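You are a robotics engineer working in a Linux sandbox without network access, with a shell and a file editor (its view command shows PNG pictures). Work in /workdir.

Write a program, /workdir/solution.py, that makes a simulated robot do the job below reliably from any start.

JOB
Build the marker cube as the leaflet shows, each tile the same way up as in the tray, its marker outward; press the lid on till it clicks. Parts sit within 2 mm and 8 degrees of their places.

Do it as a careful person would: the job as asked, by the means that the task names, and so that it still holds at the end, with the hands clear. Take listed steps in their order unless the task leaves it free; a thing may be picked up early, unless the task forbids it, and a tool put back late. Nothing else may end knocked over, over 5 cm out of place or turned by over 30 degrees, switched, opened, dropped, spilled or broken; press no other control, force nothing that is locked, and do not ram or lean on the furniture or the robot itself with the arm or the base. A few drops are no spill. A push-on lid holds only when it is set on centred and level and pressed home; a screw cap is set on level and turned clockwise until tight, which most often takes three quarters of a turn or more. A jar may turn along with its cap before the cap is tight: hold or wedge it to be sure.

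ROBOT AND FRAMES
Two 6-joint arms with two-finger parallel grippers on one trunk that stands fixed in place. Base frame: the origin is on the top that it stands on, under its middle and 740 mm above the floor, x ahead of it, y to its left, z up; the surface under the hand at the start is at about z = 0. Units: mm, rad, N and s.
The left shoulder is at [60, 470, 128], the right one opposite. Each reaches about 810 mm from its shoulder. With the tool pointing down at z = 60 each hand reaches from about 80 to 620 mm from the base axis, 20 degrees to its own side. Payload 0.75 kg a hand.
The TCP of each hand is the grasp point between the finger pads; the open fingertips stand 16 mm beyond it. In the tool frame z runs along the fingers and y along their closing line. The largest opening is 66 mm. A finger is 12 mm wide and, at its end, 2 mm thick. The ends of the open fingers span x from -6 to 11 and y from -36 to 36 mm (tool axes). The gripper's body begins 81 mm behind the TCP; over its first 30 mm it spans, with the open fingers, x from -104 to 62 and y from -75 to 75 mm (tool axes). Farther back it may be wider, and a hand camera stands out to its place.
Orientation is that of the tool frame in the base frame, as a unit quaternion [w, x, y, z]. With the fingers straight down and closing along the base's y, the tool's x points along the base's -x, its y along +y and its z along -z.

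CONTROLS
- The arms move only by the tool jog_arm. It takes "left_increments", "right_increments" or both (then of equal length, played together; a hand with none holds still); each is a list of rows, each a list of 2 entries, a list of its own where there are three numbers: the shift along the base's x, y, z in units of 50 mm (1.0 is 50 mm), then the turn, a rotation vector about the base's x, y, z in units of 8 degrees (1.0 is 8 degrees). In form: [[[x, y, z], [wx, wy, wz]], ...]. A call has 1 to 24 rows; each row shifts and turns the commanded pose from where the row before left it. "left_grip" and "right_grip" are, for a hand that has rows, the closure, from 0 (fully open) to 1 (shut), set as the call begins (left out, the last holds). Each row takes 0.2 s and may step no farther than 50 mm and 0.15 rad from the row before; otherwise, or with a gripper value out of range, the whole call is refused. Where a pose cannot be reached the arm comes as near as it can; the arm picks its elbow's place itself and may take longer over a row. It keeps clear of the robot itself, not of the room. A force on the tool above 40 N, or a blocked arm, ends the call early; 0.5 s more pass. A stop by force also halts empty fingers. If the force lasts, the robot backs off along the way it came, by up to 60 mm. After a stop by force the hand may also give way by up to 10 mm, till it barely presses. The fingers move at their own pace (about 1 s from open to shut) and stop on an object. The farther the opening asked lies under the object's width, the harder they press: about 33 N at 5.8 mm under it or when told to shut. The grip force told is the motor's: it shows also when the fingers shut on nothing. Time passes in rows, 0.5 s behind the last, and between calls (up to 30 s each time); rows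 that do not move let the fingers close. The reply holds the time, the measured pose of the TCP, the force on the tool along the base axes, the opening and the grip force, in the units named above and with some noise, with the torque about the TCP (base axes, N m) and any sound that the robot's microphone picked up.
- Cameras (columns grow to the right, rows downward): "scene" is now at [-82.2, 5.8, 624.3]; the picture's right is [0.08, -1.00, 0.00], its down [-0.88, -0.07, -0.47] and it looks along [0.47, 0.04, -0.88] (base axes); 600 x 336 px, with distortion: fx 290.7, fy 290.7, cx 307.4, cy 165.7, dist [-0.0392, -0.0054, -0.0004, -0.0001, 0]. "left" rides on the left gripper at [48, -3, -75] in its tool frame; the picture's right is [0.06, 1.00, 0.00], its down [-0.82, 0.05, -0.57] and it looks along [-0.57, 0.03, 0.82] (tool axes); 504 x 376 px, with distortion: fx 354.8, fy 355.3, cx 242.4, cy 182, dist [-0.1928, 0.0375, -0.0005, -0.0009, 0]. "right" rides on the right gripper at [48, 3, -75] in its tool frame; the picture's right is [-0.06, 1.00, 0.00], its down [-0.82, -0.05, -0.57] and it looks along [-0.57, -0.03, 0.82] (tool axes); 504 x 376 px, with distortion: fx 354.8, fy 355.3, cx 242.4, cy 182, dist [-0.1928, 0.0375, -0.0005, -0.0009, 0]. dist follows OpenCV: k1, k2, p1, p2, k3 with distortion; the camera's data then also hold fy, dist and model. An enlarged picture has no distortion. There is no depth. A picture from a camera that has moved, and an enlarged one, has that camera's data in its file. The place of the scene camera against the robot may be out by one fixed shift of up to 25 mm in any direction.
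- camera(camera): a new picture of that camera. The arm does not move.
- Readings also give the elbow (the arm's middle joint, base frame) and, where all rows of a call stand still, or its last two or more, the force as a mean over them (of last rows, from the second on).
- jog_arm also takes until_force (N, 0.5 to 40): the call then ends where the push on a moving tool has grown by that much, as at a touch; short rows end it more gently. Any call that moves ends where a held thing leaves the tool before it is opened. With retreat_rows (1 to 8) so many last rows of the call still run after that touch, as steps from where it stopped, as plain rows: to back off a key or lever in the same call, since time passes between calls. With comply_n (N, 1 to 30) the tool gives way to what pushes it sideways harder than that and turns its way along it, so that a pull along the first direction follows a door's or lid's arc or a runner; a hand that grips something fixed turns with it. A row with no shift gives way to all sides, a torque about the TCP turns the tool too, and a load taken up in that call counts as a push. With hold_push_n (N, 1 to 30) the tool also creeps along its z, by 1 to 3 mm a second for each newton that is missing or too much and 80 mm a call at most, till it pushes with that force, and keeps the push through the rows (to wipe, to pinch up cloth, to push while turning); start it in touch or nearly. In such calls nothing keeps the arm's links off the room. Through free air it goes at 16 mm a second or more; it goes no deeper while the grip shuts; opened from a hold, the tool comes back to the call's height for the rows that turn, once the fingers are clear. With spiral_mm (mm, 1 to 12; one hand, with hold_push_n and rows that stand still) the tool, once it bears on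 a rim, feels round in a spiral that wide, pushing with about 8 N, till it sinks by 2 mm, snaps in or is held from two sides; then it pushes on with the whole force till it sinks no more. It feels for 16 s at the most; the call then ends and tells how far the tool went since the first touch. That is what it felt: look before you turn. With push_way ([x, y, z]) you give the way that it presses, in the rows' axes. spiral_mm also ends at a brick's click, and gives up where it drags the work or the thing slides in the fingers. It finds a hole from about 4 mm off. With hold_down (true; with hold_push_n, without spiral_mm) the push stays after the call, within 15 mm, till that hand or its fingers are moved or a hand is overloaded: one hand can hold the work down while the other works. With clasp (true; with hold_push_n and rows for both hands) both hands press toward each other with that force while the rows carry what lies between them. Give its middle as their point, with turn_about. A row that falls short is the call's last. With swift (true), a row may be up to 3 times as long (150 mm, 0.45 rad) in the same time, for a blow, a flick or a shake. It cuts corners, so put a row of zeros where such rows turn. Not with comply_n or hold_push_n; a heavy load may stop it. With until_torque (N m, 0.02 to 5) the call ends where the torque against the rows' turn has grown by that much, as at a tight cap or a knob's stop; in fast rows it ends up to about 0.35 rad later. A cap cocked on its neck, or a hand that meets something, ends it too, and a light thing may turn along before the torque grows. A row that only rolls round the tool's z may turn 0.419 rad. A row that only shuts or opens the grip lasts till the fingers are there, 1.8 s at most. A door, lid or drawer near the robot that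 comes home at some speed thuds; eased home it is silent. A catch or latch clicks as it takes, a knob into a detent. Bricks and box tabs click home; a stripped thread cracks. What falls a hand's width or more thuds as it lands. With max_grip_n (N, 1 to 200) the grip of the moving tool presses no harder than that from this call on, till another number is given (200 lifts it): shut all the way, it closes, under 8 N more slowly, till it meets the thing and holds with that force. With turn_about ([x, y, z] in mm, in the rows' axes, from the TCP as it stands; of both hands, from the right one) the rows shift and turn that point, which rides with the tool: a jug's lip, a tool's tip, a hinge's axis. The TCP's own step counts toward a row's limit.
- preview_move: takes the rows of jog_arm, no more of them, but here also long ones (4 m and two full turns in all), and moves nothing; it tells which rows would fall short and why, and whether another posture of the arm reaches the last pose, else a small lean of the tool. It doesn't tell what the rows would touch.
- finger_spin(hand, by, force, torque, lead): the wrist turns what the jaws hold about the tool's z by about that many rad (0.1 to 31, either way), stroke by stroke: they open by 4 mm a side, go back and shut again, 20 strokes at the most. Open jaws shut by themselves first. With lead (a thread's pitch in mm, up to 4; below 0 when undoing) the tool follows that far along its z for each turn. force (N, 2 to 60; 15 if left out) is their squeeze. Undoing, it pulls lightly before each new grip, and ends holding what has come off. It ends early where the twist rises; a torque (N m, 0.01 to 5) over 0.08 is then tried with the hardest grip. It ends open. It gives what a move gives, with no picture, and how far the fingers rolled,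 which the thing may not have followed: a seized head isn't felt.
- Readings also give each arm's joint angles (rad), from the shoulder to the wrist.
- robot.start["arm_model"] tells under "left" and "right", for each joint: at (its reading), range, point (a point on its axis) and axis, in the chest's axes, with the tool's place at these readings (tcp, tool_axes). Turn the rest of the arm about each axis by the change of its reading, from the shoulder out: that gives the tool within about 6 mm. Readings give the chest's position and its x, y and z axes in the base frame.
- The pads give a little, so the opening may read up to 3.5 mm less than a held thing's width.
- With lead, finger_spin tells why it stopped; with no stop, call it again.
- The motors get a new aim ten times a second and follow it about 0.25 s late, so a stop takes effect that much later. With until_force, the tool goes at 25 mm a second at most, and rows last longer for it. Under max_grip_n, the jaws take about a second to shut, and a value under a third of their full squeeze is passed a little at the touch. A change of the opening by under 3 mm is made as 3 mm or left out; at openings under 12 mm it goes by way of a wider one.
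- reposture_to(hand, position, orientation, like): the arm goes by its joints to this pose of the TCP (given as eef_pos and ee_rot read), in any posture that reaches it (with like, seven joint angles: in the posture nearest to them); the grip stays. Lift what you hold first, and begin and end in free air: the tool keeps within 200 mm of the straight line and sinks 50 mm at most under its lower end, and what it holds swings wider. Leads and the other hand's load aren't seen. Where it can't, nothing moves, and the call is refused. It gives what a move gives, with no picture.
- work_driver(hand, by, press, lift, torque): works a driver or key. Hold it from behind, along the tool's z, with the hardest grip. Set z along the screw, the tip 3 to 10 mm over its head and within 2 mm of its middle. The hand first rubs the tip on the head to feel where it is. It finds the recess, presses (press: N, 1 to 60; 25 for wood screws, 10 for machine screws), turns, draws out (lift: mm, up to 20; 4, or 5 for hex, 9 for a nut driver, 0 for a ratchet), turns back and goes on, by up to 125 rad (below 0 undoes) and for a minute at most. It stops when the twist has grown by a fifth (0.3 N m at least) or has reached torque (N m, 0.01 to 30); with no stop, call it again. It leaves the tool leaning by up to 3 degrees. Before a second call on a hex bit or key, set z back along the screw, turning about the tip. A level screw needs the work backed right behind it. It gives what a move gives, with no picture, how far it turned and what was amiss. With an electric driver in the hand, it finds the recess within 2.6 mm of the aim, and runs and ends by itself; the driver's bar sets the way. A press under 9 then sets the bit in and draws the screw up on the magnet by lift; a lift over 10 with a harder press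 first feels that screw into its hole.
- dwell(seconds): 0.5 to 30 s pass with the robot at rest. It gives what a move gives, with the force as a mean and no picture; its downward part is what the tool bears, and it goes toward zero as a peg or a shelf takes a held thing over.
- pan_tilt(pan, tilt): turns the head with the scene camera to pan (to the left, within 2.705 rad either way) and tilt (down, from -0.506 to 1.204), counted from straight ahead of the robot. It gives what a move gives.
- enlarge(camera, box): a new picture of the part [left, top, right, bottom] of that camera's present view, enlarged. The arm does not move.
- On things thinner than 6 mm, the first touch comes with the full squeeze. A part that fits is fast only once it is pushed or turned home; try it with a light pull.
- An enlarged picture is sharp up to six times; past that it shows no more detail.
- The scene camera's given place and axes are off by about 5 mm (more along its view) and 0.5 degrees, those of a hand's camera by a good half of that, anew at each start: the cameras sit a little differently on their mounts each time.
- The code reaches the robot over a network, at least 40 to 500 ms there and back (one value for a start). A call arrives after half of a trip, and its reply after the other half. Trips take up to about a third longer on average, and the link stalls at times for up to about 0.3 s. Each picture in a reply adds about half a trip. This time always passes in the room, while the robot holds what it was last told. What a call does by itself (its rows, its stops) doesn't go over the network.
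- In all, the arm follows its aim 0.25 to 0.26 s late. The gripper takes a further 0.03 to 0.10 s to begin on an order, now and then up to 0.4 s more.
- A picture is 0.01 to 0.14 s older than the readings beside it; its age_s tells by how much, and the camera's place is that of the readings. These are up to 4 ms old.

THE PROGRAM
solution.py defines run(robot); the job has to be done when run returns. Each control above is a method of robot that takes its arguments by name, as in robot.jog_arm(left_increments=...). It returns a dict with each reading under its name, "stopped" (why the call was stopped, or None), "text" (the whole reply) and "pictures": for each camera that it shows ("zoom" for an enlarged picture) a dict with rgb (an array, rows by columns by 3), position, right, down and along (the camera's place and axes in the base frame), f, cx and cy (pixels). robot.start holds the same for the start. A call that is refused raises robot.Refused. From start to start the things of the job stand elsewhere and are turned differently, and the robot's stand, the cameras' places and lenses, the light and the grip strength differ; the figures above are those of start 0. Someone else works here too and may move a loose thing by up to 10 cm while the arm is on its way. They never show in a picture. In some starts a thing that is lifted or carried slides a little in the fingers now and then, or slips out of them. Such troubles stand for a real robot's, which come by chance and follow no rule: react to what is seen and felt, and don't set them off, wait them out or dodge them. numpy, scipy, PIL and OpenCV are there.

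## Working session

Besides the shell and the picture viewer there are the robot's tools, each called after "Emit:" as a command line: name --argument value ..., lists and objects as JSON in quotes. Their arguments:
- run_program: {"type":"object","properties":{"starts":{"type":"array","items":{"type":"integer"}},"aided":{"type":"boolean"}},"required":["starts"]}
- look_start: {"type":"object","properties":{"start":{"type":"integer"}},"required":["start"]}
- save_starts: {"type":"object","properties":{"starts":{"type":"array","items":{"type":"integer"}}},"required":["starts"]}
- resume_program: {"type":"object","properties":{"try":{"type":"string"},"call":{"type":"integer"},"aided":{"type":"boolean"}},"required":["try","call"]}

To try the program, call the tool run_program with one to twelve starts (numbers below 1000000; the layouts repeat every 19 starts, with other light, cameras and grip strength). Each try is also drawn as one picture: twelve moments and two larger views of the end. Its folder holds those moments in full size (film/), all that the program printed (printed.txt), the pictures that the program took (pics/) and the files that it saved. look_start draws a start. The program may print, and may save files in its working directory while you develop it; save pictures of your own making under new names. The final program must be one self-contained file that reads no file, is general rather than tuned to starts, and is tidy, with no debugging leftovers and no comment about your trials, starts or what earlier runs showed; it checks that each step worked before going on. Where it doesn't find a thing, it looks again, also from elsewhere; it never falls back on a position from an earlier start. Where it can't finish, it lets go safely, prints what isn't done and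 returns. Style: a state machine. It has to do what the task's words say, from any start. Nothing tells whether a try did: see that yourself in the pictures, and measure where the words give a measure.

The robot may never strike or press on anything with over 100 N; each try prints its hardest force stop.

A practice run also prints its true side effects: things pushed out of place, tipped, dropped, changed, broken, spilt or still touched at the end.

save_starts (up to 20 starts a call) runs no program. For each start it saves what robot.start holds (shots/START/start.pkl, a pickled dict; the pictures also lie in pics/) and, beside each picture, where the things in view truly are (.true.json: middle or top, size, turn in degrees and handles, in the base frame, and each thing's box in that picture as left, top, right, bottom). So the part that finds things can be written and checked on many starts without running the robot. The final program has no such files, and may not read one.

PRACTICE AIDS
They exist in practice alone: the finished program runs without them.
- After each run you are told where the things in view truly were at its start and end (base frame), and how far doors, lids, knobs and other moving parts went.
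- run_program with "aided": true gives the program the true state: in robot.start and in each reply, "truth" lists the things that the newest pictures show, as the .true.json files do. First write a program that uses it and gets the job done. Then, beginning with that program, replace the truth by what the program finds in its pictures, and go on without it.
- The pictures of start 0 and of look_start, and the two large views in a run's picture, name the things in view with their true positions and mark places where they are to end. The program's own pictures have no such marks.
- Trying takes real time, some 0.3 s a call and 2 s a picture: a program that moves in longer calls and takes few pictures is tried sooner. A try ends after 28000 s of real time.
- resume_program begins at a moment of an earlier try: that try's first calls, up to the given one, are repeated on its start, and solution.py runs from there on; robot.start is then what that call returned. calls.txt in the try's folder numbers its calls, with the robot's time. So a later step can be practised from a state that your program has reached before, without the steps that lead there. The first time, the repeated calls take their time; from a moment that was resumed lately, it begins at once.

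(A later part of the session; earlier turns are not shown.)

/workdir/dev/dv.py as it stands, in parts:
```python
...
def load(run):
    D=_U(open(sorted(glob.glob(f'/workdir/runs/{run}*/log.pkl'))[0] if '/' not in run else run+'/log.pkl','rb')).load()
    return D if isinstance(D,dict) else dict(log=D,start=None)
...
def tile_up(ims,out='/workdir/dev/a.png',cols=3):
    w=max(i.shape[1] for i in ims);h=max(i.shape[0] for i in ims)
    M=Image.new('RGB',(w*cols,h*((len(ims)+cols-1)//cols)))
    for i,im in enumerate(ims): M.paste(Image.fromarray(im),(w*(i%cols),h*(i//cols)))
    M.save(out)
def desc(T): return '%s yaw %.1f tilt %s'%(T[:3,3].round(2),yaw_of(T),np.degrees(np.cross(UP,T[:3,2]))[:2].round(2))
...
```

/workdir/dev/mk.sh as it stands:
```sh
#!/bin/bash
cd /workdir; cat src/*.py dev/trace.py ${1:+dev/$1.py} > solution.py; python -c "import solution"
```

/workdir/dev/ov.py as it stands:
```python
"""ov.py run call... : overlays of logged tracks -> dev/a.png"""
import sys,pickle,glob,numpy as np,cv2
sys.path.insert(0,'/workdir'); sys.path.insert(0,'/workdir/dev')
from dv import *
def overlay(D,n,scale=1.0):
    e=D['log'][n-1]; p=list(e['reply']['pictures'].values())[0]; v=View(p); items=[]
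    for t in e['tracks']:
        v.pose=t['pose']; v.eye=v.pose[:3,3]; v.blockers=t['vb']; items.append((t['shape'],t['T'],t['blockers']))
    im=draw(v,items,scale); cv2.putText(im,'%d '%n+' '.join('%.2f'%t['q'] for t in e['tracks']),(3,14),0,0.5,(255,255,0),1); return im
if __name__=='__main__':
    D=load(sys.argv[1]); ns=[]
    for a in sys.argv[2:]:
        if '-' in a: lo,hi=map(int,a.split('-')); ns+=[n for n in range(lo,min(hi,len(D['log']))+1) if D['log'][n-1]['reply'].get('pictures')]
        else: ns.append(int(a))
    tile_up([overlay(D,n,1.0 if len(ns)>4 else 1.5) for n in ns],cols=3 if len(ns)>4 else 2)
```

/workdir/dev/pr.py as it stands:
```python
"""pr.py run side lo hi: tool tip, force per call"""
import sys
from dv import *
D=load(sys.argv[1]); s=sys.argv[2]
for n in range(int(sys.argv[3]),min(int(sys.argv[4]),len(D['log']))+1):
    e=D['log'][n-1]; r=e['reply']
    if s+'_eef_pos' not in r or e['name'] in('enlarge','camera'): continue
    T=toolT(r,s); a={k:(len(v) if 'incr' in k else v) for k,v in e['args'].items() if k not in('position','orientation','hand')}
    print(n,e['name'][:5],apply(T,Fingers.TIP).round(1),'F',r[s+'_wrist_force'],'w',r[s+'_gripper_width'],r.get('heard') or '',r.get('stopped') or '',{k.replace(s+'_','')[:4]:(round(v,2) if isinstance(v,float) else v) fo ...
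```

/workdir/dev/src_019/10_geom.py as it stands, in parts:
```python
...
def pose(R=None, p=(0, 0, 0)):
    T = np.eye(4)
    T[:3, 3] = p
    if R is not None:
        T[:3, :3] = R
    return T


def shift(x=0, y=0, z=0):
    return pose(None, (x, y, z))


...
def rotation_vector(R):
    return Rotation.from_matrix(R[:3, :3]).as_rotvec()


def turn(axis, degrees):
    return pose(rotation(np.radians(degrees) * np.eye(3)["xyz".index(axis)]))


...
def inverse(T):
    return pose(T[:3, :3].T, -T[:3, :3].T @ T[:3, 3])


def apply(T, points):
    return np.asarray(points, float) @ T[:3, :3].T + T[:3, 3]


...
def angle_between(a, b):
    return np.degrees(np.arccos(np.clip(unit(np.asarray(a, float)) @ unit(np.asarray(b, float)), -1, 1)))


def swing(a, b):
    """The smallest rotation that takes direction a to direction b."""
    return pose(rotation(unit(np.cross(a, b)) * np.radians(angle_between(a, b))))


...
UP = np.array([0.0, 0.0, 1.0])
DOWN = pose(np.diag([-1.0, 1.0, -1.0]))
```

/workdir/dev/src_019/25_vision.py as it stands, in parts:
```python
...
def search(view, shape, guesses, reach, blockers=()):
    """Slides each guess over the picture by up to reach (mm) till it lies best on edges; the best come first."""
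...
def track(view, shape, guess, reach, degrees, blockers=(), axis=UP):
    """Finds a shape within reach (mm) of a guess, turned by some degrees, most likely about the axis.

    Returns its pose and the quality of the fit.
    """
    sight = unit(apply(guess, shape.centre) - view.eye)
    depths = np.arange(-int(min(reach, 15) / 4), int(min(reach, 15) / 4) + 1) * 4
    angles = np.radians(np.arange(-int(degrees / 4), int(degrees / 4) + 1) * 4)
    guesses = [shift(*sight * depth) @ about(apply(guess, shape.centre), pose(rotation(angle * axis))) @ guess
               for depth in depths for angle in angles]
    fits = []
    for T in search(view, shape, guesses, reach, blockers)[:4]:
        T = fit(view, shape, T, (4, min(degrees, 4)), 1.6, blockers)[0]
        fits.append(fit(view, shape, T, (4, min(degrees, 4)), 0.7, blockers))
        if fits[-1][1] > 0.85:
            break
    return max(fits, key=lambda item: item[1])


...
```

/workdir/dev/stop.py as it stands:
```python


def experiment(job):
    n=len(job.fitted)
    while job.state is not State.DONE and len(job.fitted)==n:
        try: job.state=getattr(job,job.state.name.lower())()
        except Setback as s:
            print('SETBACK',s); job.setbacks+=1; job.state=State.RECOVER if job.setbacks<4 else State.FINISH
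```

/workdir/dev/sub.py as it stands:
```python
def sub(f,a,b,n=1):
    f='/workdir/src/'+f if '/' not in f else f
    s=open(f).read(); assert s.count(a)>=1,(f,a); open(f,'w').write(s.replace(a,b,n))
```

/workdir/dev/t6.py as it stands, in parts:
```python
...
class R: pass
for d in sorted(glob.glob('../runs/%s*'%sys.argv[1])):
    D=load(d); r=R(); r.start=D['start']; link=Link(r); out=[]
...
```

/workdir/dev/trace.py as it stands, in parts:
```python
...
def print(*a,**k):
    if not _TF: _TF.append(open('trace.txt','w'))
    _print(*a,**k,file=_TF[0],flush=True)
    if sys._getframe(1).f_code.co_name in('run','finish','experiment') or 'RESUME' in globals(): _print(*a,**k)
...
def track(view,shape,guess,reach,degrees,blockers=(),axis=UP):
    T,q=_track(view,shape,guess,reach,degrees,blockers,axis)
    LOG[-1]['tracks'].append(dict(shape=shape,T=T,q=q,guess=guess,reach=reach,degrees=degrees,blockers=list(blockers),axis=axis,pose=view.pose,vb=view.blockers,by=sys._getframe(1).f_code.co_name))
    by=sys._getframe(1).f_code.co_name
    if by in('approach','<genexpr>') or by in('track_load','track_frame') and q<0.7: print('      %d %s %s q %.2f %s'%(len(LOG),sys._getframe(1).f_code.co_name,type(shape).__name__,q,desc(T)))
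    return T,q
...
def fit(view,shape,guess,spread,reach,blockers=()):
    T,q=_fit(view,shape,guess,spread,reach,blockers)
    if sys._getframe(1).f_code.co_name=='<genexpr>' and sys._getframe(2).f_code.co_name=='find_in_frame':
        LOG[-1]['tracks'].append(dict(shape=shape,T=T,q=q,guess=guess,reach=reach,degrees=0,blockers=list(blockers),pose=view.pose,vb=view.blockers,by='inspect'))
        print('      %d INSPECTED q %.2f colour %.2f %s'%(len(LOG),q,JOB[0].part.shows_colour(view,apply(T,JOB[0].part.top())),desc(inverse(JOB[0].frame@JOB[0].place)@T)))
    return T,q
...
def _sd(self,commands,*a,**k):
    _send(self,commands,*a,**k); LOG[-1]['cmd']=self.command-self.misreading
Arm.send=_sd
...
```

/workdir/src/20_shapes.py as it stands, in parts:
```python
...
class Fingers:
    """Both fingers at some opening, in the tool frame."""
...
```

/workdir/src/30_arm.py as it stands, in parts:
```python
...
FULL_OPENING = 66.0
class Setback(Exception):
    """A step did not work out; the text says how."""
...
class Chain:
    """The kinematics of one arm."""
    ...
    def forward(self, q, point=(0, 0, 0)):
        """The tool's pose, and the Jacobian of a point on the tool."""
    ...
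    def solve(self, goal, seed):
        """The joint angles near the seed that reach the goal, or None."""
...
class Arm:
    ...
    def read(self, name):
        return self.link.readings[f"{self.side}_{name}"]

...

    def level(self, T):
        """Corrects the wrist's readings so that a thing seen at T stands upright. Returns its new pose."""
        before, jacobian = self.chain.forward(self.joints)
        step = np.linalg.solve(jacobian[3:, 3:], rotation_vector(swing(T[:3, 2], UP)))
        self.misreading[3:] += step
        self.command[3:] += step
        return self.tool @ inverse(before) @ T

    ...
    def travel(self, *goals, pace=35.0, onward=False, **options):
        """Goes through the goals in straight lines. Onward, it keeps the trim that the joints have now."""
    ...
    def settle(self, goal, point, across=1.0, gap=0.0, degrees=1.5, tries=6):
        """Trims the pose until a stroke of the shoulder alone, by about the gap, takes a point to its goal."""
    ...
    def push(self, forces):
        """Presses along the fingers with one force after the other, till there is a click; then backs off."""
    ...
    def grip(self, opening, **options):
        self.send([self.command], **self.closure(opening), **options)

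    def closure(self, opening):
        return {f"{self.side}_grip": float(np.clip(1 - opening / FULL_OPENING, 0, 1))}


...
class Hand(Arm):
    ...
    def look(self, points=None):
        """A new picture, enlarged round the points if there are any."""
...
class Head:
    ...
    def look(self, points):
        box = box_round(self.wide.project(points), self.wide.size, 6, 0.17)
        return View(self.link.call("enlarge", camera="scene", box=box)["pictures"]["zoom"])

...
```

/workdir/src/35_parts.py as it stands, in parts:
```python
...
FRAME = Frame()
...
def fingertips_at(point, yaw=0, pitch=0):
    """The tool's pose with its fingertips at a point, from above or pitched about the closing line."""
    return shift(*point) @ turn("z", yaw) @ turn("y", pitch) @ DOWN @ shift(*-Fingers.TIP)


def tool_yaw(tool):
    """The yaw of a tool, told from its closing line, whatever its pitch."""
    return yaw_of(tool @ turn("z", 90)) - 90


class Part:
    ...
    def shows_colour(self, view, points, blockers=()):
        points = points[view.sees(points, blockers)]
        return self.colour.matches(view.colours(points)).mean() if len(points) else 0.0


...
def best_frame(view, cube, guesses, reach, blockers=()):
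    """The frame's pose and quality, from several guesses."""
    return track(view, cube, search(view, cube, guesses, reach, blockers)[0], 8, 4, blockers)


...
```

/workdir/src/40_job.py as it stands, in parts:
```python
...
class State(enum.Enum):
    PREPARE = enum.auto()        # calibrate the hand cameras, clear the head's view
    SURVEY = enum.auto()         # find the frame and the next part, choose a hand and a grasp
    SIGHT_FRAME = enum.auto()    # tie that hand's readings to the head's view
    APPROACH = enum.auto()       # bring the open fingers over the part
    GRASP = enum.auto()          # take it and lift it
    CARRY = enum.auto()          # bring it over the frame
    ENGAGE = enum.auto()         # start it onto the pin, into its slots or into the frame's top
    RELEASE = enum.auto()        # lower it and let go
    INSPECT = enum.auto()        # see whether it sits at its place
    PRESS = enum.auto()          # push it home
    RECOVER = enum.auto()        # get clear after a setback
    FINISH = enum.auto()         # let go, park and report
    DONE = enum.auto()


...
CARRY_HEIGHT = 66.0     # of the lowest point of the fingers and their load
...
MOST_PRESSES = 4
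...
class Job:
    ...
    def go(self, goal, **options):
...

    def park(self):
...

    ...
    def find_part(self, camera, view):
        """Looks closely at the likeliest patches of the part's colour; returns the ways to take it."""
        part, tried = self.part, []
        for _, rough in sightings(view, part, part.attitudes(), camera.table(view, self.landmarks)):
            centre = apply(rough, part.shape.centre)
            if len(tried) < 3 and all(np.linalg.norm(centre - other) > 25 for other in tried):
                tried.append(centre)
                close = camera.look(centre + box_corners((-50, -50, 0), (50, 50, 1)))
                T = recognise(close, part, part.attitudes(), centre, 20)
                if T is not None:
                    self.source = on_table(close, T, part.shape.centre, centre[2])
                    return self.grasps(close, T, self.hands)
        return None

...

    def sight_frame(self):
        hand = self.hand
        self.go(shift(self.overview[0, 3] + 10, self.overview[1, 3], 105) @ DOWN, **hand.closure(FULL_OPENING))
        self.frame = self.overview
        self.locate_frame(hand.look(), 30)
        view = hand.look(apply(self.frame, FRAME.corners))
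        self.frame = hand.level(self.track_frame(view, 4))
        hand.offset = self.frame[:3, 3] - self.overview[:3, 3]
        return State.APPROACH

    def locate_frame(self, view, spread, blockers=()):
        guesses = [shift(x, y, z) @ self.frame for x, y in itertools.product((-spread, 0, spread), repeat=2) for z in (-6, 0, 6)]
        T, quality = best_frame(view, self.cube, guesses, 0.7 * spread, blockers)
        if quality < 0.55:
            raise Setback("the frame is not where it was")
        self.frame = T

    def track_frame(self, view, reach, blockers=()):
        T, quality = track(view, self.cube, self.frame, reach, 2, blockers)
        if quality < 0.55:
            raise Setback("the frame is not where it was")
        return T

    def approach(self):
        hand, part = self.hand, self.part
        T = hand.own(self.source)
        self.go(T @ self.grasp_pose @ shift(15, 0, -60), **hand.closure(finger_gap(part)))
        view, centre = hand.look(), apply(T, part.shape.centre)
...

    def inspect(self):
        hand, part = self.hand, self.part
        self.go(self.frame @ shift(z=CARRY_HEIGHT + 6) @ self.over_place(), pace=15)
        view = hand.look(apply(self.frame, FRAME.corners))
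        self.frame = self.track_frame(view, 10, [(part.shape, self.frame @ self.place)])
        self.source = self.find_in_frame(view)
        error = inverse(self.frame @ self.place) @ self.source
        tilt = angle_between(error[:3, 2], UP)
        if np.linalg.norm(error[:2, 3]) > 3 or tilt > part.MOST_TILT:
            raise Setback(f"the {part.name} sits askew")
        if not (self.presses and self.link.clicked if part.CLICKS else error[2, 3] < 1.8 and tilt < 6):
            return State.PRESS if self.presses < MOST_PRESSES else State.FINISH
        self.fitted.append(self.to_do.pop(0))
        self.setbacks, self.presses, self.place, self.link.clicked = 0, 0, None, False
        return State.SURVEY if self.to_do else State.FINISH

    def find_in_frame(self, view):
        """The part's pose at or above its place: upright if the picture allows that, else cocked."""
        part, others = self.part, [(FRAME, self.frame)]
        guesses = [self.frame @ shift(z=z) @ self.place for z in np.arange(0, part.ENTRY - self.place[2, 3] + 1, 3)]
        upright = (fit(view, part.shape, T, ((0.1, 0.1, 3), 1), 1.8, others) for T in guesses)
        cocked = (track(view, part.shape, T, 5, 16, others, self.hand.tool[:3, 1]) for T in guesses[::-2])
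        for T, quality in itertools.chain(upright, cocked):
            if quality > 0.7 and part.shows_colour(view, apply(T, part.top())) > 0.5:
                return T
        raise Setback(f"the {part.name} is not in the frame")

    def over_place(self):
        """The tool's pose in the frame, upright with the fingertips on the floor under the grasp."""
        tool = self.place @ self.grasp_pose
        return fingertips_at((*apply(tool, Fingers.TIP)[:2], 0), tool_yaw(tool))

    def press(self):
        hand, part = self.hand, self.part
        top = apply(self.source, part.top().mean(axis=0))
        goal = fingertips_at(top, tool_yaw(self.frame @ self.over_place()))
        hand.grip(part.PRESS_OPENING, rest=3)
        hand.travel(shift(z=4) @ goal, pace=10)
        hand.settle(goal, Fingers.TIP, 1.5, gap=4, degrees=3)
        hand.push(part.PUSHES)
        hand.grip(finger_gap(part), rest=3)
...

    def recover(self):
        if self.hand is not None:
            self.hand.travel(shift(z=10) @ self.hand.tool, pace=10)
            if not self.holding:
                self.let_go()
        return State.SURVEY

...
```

View /workdir/dev/a.png

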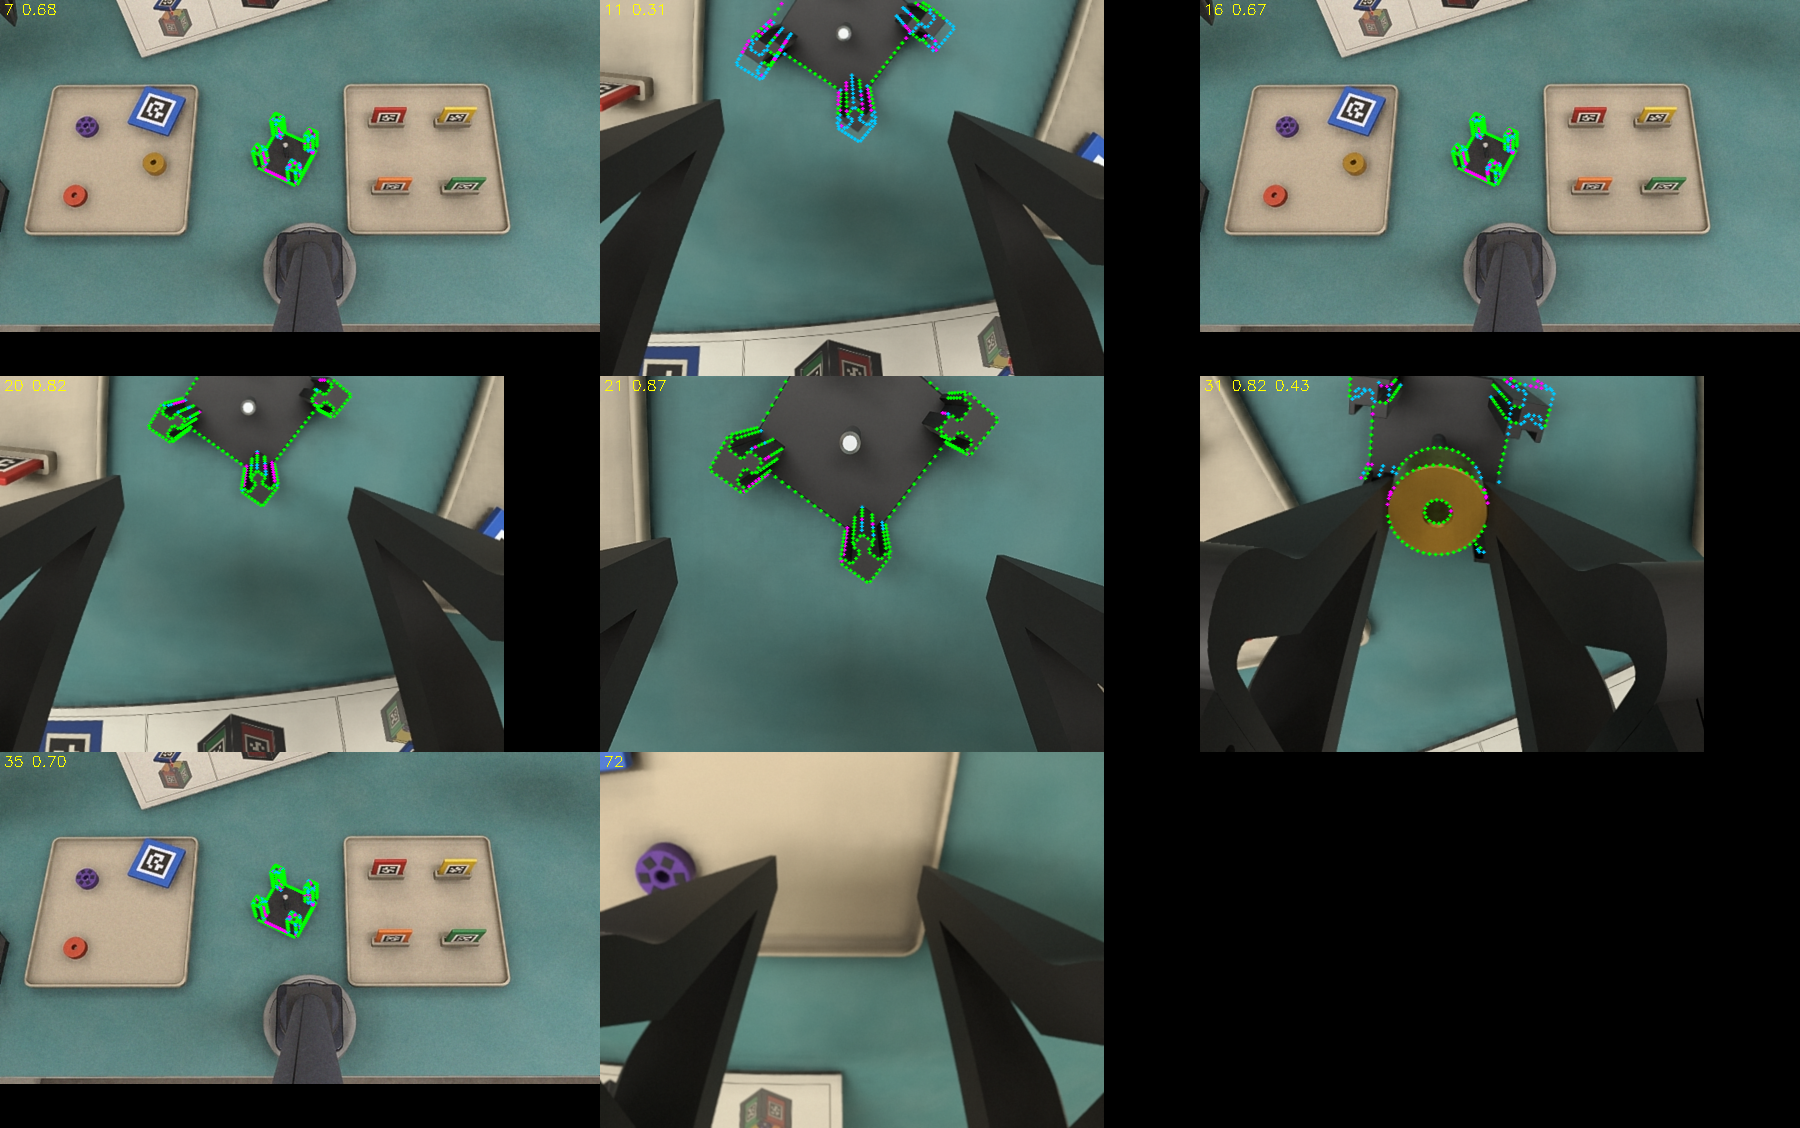

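```bash
cd /workdir/dev; cat > t9.py <<'E'
from dv import *
for d in sorted(glob.glob('../runs/%s*'%sys.argv[1])):
    D=load(d); S=D['snaps']; ks=sorted(S); out=[]
    for a,b in zip(ks,ks[1:]):
        j,j2=S[a]['job'],S[b]['job']
        if j['state'][1] in('CARRY',):
            i=0 if j['hand'][1]=='left' else 1
            o,o2=S[a]['hands'][i]['offset'],S[b]['hands'][i]['offset']
            out.append('%s%s'%(j['hand'][1][0],(o2-o).round().astype(int)))
        if j['state'][1] in('SIGHT_FRAME',):
            i=0 if j['hand'][1]=='left' else 1; h=S[b]['hands'][i]
            if h['offset'] is not None: out.append('S%s m%s'%(h['offset'].round().astype(int),np.degrees(h['misreading'][3:]).round().astype(int)))
    print(d[-2:],' '.join(out).replace('  ',' ').replace('[ ','['))
E
python t9.py 021; python t9.py 019
```

```text
25 S[9 10 4] m[-4 0 1] l[-1 -1 0] l[0 0 0] l[0 0 0] S[7 -5 3] m[-5 2 1] r[0 0 0] r[0 0 -1] r[0 0 0] r[0 0 0] l[1 -1 0]
26 S[-9 -7 -4] m[4 -1 -1] l[0 0 1] l[0 0 0] l[0 0 0] S[10 -1 2] m[-1 -2 0] r[0 -2 0] r[1 1 0] r[-1 1 0] r[-1 0 0] l[0 0 0]
27 S[-18 -8 -2] m[0 2 0] l[0 -1 0] l[0 0 0] l[0 0 0] S[-8 -12  0] m[-1 1 0] r[0 0 0] r[0 0 0] r[0 0 1] r[0 0 -1] l[0 0 0]
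28 S[-38 -11 -5] m[8 -1 -2] l[0 0 0] l[-1 -1 1] l[0 0 0] l[0 0 0] S[-16 -6 -2] m[-1 -1 0] r[0 2 0] r[-1 0 0] r[0 -1 0] r[1 0 0] l[0 1 0]
29 S[-6 5 -4] m[0 0 0] l[0 -2 0] l[0 0 0] l[0 0 0] S[1 0 -1] m[-1 -1 0] r[0 5 0] r[-2 -1 0] r[2 -2 0] r[3 0 0]
30 S[-14  1 -5] m[2 -2 0] r[0 0 0] S[-11 -2  0] m[-1 0 0] l[0 0 1] S[-11 -1  0] m[-1 0 0] l[0 -1 0] r[0 -1 0] r[0 2 0] r[-1 0 0] r[0 -2 0] l[0 -1 0]
31 S[-5 -14 -1] m[1 -2 0] l[-1 -1 1] l[0 0 0] l[0 0 0] S[-8 -17  0] m[-2 1 0] r[1 -4 0] r[3 2 0] r[-2 3 0] r[-2 -2 0] l[0 0 0]
32 S[-15 -3 -4] m[0 1 0] l[0 0 0] l[0 1 0] l[0 -1 0] S[-12 -4  0] m[-1 2 0] r[1 5 0] r[0 -1 0] r[0 -1 0] r[1 1 0] l[0 1 0]
33 S[-6 0 -1] m[-1 1 0] l[0 1 1] l[0 0 0] l[0 0 0] S[-16  6 -5] m[2 1 -1] r[0 0 0] r[1 0 0] r[0 0 0] r[-1 0 -1] l[0 0 0]
34 S[-12 -17 -4] m[4 -1 -1] l[0 0 0] l[0 0 0] l[0 0 0] S[-19  0 -1] m[4 1 -1] r[0 0 0] r[2 0 0] r[0 1 0] r[-2 0 0] l[0 -1 0]
35 S[-3 -3 -2] m[0 2 0] l[0 -1 1] l[0 0 0] l[0 0 0] S[-2 -2 -2] m[1 1 0] r[0 -1 -1] r[0 1 0] r[-1 0 0] r[0 0 0] l[1 0 0]
36 S[-16 -8 -4] m[3 0 -1] l[-1 0 0] l[0 0 0] l[0 0 0] S[-5 -3 -4] m[-1 0 0] r[0 0 0] r[0 0 0] r[0 1 0] r[-1 0 0] l[0 0 0]
13 S[-18 -5 -4] m[1 2 0] l[0 1 0] l[0 0 0] l[0 0 0] S[-13 -7  0] m[-1 2 0] r[0 3 0] r[-1 -1 0] r[1 -2 0] r[1 2 0] l[0 1 0]
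14 S[-3 -5 -1] m[-1 1 0] l[0 1 1] l[0 0 0] l[0 0 0] S[-14  0 -5] m[3 2 -1] r[0 0 0] r[0 0 0] r[0 0 0] r[0 -1 -1] l[0 0 0]
15 S[-1 -13 -4] m[4 -1 -1] l[0 0 0] l[0 0 0]
16 S[-24  2 -1] m[0 2 0] l[0 -1 1] l[0 0 0] l[0 0 0] S[-21  7 -3] m[1 1 0] r[0 0 0] r[1 1 0] r[-1 0 0] r[-1 -1 -1] l[0 0 0]
17 S[-17  0 -4] m[3 0 -1] l[0 0 0] l[0 0 0] l[0 0 0] S[-6 6 -4] m[-1 0 0] r[1 -1 0] r[1 1 0] r[-1 1 0] r[-1 -1 -1] l[1 0 0]
18 S[1 2 -6] m[1 -2 0] l[-3 1 1] S[1 1 -6] m[1 -2 0] l[-3 2 1] l[0 0 0] S[-10  5 -7] m[2 -1 0] r[1 -2 0] r[1 3 0] r[-3 0 0] r[0 -3 -1] l[-3 -11  0]
19 S[10 -5 -3] m[0 -2 0] l[-1 0 1] l[0 0 0] l[0 0 0] S[9 -8 -1] m[-2 1 1] r[1 2 0] r[-1 -1 0] r[0 -2 0] r[2 1 0] l[1 0 0]
20 S[-4 3 1] m[0 0 0] l[0 0 1] l[0 0 0] l[0 0 0] S[-12  5 -4] m[3 0 -1] r[0 1 0] r[0 0 0] r[0 0 0] r[1 0 0] l[1 0 0]
21 S[-10  6 -2] m[0 2 0] l[0 0 1] l[0 0 0] l[0 0 -1] S[-6 7 -3] m[1 0 0] r[-1 -2 0] r[1 2 0] r[-1 1 0] r[-1 -2 0] l[0 0 0]
22 S[-14 -1 -5] m[3 1 0] l[-1 -1 0] l[1 0 1] l[0 0 0] l[-1 1 -1] S[5 4 -1] m[-3 -1 1] r[0 0 0] r[2 -1 0] r[0 2 0] r[-2 1 -1] l[0 1 0]
23 S[-17 -2 -4] m[2 -1 0] l[0 1 0] l[0 0 0] l[0 0 0] S[-15  3 -4] m[0 0 0] r[0 -1 0] r[1 0 0] r[0 1 0] r[-1 -1 0] l[0 1 1]
24 S[-2 5 -4] m[-4 1 1] l[1 -1 1] l[0 0 0] l[0 0 0] S[4 -8 0] m[-3 -1 0] r[0 3 0] r[0 -1 -1] r[1 -1 0] r[1 2 0] l[0 0 1]
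```

```bash
cd /workdir/dev; python pr.py ../runs/021_start28 left 26 40; python - <<'E'
from dv import *
from ov import overlay
D=load('../runs/021_start28')
for n in (31,38):
    e=D['log'][n-1]; print(n,e['reply']['pictures']['left'].get('age_s'),e['last']['left_eef_pos'])
    for t in e['tracks']: print('  ',t['by'],round(t['q'],2),desc(t['T']),'guess',desc(t['guess']))
for k in (21,29,32,36,38): print(k,D['snaps'][k]['job']['state'],D['snaps'][k]['hands'][0]['offset'],D['snaps'][k]['job']['overview'][:3,3])
tile_up([overlay(D,n,1.0) for n in (31,38)],cols=2)
E
```

```text
26 jog_a [144.9 189.1   5. ] F [0.0, -2.7, 6.6] w 40.0   {'incr': 5}
27 jog_a [144.5 189.3   4.7] F [1.9, -4.2, 1.1] w 40.0   {'incr': 2}
28 jog_a [143.8 188.9   4.8] F [1.0, -6.8, 2.1] w 25.3   {'incr': 4, 'grip': 1.0, 'max_': 18}
29 jog_a [144.6 188.8  17.2] F [-0.8, 0.9, -10.7] w 25.3   {'incr': 3}
30 jog_a [154.3  27.3  56.4] F [0.8, -3.7, 4.7] w 25.3   {'incr': 15}
32 jog_a [154.1  28.7  64.7] F [-0.9, 2.3, -9.0] w 25.3   {'incr': 3}
33 jog_a [215.2 323.8 214.4] F [4.8, -6.3, -0.6] w 25.3   {'incr': 15}
34 repos [214.9 324.1 214.4] F [2.6, -3.1, -2.6] w 25.3   {'like': [0.876, -0.464, 0.0, 2.016, -0.131, 1.613, 0.908]}
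37 jog_a [155.3  29.3  56.6] F [0.7, -2.9, 4.7] w 25.3   {'incr': 15}
39 jog_a [153.8  28.5  44. ] F [-0.2, -0.5, 4.3] w 25.3   {'incr': 3}
31 0.042 [155.4, 25.0, 73.0]
   track_load 0.82 [127.77  18.63  51.61] yaw -41.7 tilt [-0.3  -0.15] guess [127.24  19.25  52.16] yaw -41.7 tilt [ 0.13 -0.  ]
   best_frame 0.43 [123.75  20.98  -5.39] yaw -122.2 tilt [0.02 0.34] guess [119.8   23.08  -4.45] yaw -116.5 tilt [0. 0.]
38 0.013 [156.5, 26.9, 73.2]
   track_load 0.8 [128.76  20.47  51.97] yaw -41.4 tilt [0.13 0.01] guess [128.76  20.45  51.91] yaw -41.4 tilt [-0.02  0.14]
   best_frame 0.88 [127.5   18.54  -4.77] yaw -122.3 tilt [0.13 0.36] guess [129.11  18.81   1.01] yaw -116.5 tilt [0. 0.]
21 ('@state', 'APPROACH') [-38.45 -11.1   -5.31] [166.71  30.31   0.  ]
29 ('@state', 'CARRY') [-38.45 -11.1   -5.31] [166.71  30.31   0.  ]
32 ('@state', 'SURVEY') [-38.45 -11.1   -5.31] [166.71  30.31   0.  ]
36 ('@state', 'CARRY') [-38.45 -11.1   -5.31] [166.71  30.29   0.  ]
38 ('@state', 'ENGAGE') [-39.21 -11.75  -4.77] [166.71  30.29   0.  ]
```

View /workdir/dev/a.png

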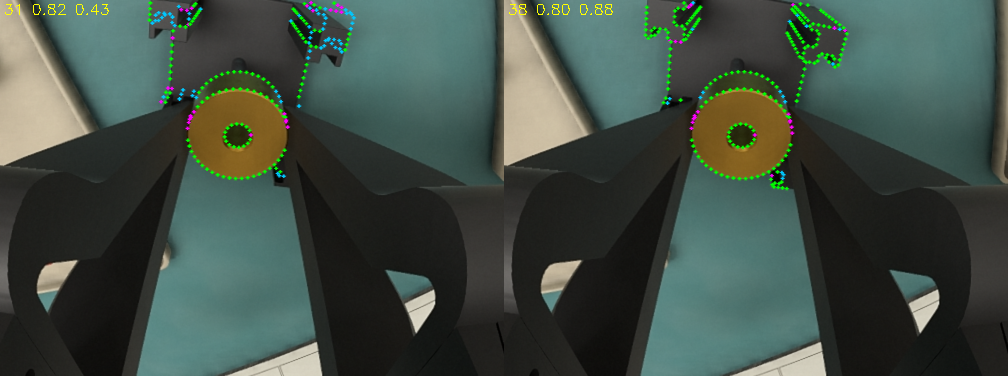

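```bash
cd /workdir/dev; python - <<'E'
from sub import sub
f='30_arm.py'
sub(f,'''    def level(self, T):
        """Corrects the wrist's readings so that a thing seen at T stands upright. Returns its new pose."""
        before, jacobian = self.chain.forward(self.joints)
        step = np.linalg.solve(jacobian[3:, 3:], rotation_vector(swing(T[:3, 2], UP)))
''','''    def align(self, T, truly):
        """Corrects the wrist's readings so that a thing seen at T is turned as it truly is. Returns its new pose."""
        before, jacobian = self.chain.forward(self.joints)
        step = np.linalg.solve(jacobian[3:, 3:], rotation_vector(truly @ inverse(T)))
''')
f='40_job.py'
s=open('/workdir/src/'+f).read()
a=s.index('    def sight_frame(self'); b=s.index('    def track_frame(self')
s=s[:a]+'''    def sight_frame(self):
        hand = self.hand
        x, y = self.overview[:2, 3]
        self.go(shift(max(x - 30, 90), y, 150) @ DOWN, **hand.closure(FULL_OPENING))
        self.frame = self.overview
        self.locate_frame(hand.look(), 30)
        self.frame = hand.align(self.frame, self.overview)
        self.frame = hand.align(self.track_frame(self.overlook(0), 8), self.overview)
        hand.offset = self.frame[:3, 3] - self.overview[:3, 3]
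        return State.APPROACH

    def overlook(self, yaw, height=80):
        """Brings the open hand to where it sees the whole frame, and takes a picture of that."""
        tool = shift(*self.frame[:3, 3]) @ turn("z", yaw) @ fingertips_at((-20, 0, height))
        self.go(shift(x=max(0, 90 - tool[0, 3])) @ tool, pace=20, **self.hand.closure(FULL_OPENING))
        return self.hand.look(apply(self.frame, FRAME.corners))

    def locate_frame(self, view, spread, blockers=()):
        steps = (-spread, 0, spread)
        guesses = [shift(x, y, z) @ self.frame @ turn("z", yaw)
                   for x, y, z, yaw in itertools.product(steps, steps, (-6, 0, 6), (-5, 0, 5))]
        T, quality = best_frame(view, self.cube, guesses, 0.7 * spread, blockers)
        if quality < 0.55:
            raise Setback("the frame is not where it was")
        self.frame = T

'''+s[b:]
a=s.index('    def inspect(self'); b=s.index('    def recover(self')
s=s[:a]+'''    def inspect(self):
        part = self.part
        view = self.overlook(self.yaw_at_place(), 80 + 15 * (self.setbacks % 3))
        self.frame = self.track_frame(view, 10, [(part.shape, self.frame @ self.place)])
        self.source = self.find_in_frame(view)
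        error = inverse(self.frame @ self.place) @ self.source
        tilt = angle_between(error[:3, 2], UP)
        if tilt > part.MOST_TILT:
            raise Setback(f"the {part.name} sits askew")
        if not (self.presses and self.link.clicked if part.CLICKS else error[2, 3] < 1.8 and tilt < 6):
            return State.PRESS if self.presses < MOST_PRESSES else State.FINISH
        self.fitted.append(self.to_do.pop(0))
        self.setbacks, self.presses, self.place, self.link.clicked = 0, 0, None, False
        return State.SURVEY if self.to_do else State.FINISH

    def yaw_at_place(self):
        return tool_yaw(self.frame @ self.place @ self.grasp_pose)

    def find_in_frame(self, view):
        """The part's pose at or above its place: upright if the picture allows that, else cocked."""
        part, others, seat = self.part, [(FRAME, self.frame)], self.frame @ self.place
        guesses = [seat @ shift(z=z) for z in np.arange(0, part.ENTRY - self.place[2, 3] + 1, 3)]
        upright = (fit(view, part.shape, T, ((0.1, 0.1, 3), 1), 1.8, others) for T in guesses)
        cocked = (track(view, part.shape, T, 5, 16, others, self.hand.tool[:3, 1]) for T in guesses[::-2])
        best, best_quality = None, 0.45
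        for T, quality in itertools.chain(upright, cocked):
            if quality > best_quality and np.linalg.norm((inverse(seat) @ T)[:2, 3]) < 3 \\
                    and part.shows_colour(view, apply(T, part.top())) > 0.5:
                best, best_quality = T, quality + 0.1
                if quality > 0.7:
                    break
        if best is None:
            raise Setback(f"the {part.name} is not at its place")
        return best

    def press(self):
        hand, part = self.hand, self.part
        top = apply(self.source, part.top().mean(axis=0))
        goal = fingertips_at(top, self.yaw_at_place())
        hand.travel(shift(z=max(16, CARRY_HEIGHT - top[2])) @ goal, pace=15)
        hand.grip(part.PRESS_OPENING, rest=3)
        hand.travel(shift(z=4) @ goal, pace=10)
        hand.settle(goal, Fingers.TIP, 1.5, gap=4, degrees=3)
        hand.push(part.PUSHES)
        self.presses += 1
        return State.INSPECT

'''+s[b:]
open('/workdir/src/'+f,'w').write(s)
sub(f,'''            if len(tried) < 3 and all(np.linalg.norm(centre - other) > 25 for other in tried):
''','''            beside_frame = abs(apply(inverse(self.overview), centre)[:2]).max() > FRAME.HALF + 6
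            if beside_frame and len(tried) < 3 and all(np.linalg.norm(centre - other) > 25 for other in tried):
''')
f='35_parts.py'
sub(f,'''    return track(view, cube, search(view, cube, guesses, reach, blockers)[0], 8, 4, blockers)
''','''    fits = []
    for T in search(view, cube, guesses, reach, blockers)[:3]:
        fits.append(track(view, cube, T, 8, 4, blockers))
        if fits[-1][1] > 0.6:
            break
    return max(fits, key=lambda item: item[1])
''')
E
grep -n "level" ../src/*.py
```

```text
../src/25_vision.py:208:    """Moves a pose level over the table till its outline covers a patch; returns it and the overlap."""
../src/30_arm.py:245:            level, square = np.linalg.norm(miss[3:5]) < 1, abs(miss[5]) < 1
../src/30_arm.py:246:            if np.linalg.norm(miss[:2]) < 1 and abs(miss[2]) < 1 and level and square or self.blocked:
../src/30_arm.py:248:            joints = [0, 1, 2] + [3, 4] * (not level) + [5] * (not square or not level)
../src/35_parts.py:61:    def __init__(self, name, colour, colour_key, height, level):
../src/35_parts.py:62:        super().__init__(name, colour, Ring(height, colour_key), shift(z=level))
../src/35_parts.py:150:    return [RingPart("brass ballast", Colour(39, 12, 0.5), (1, 0.5, -1.5), height=14, level=6),
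../src/35_parts.py:151:            RingPart("rubber damper", Colour(10, 10, 0.5), (1, -1, 0), height=9, level=20),
../src/35_parts.py:152:            RingPart("motion sensor", Colour(268, 26, 0.25), (0.3, -1, 0.7), height=10, level=29),
```

```bash
cd /workdir; dev/mk.sh && echo ok
```

```text
ok
```

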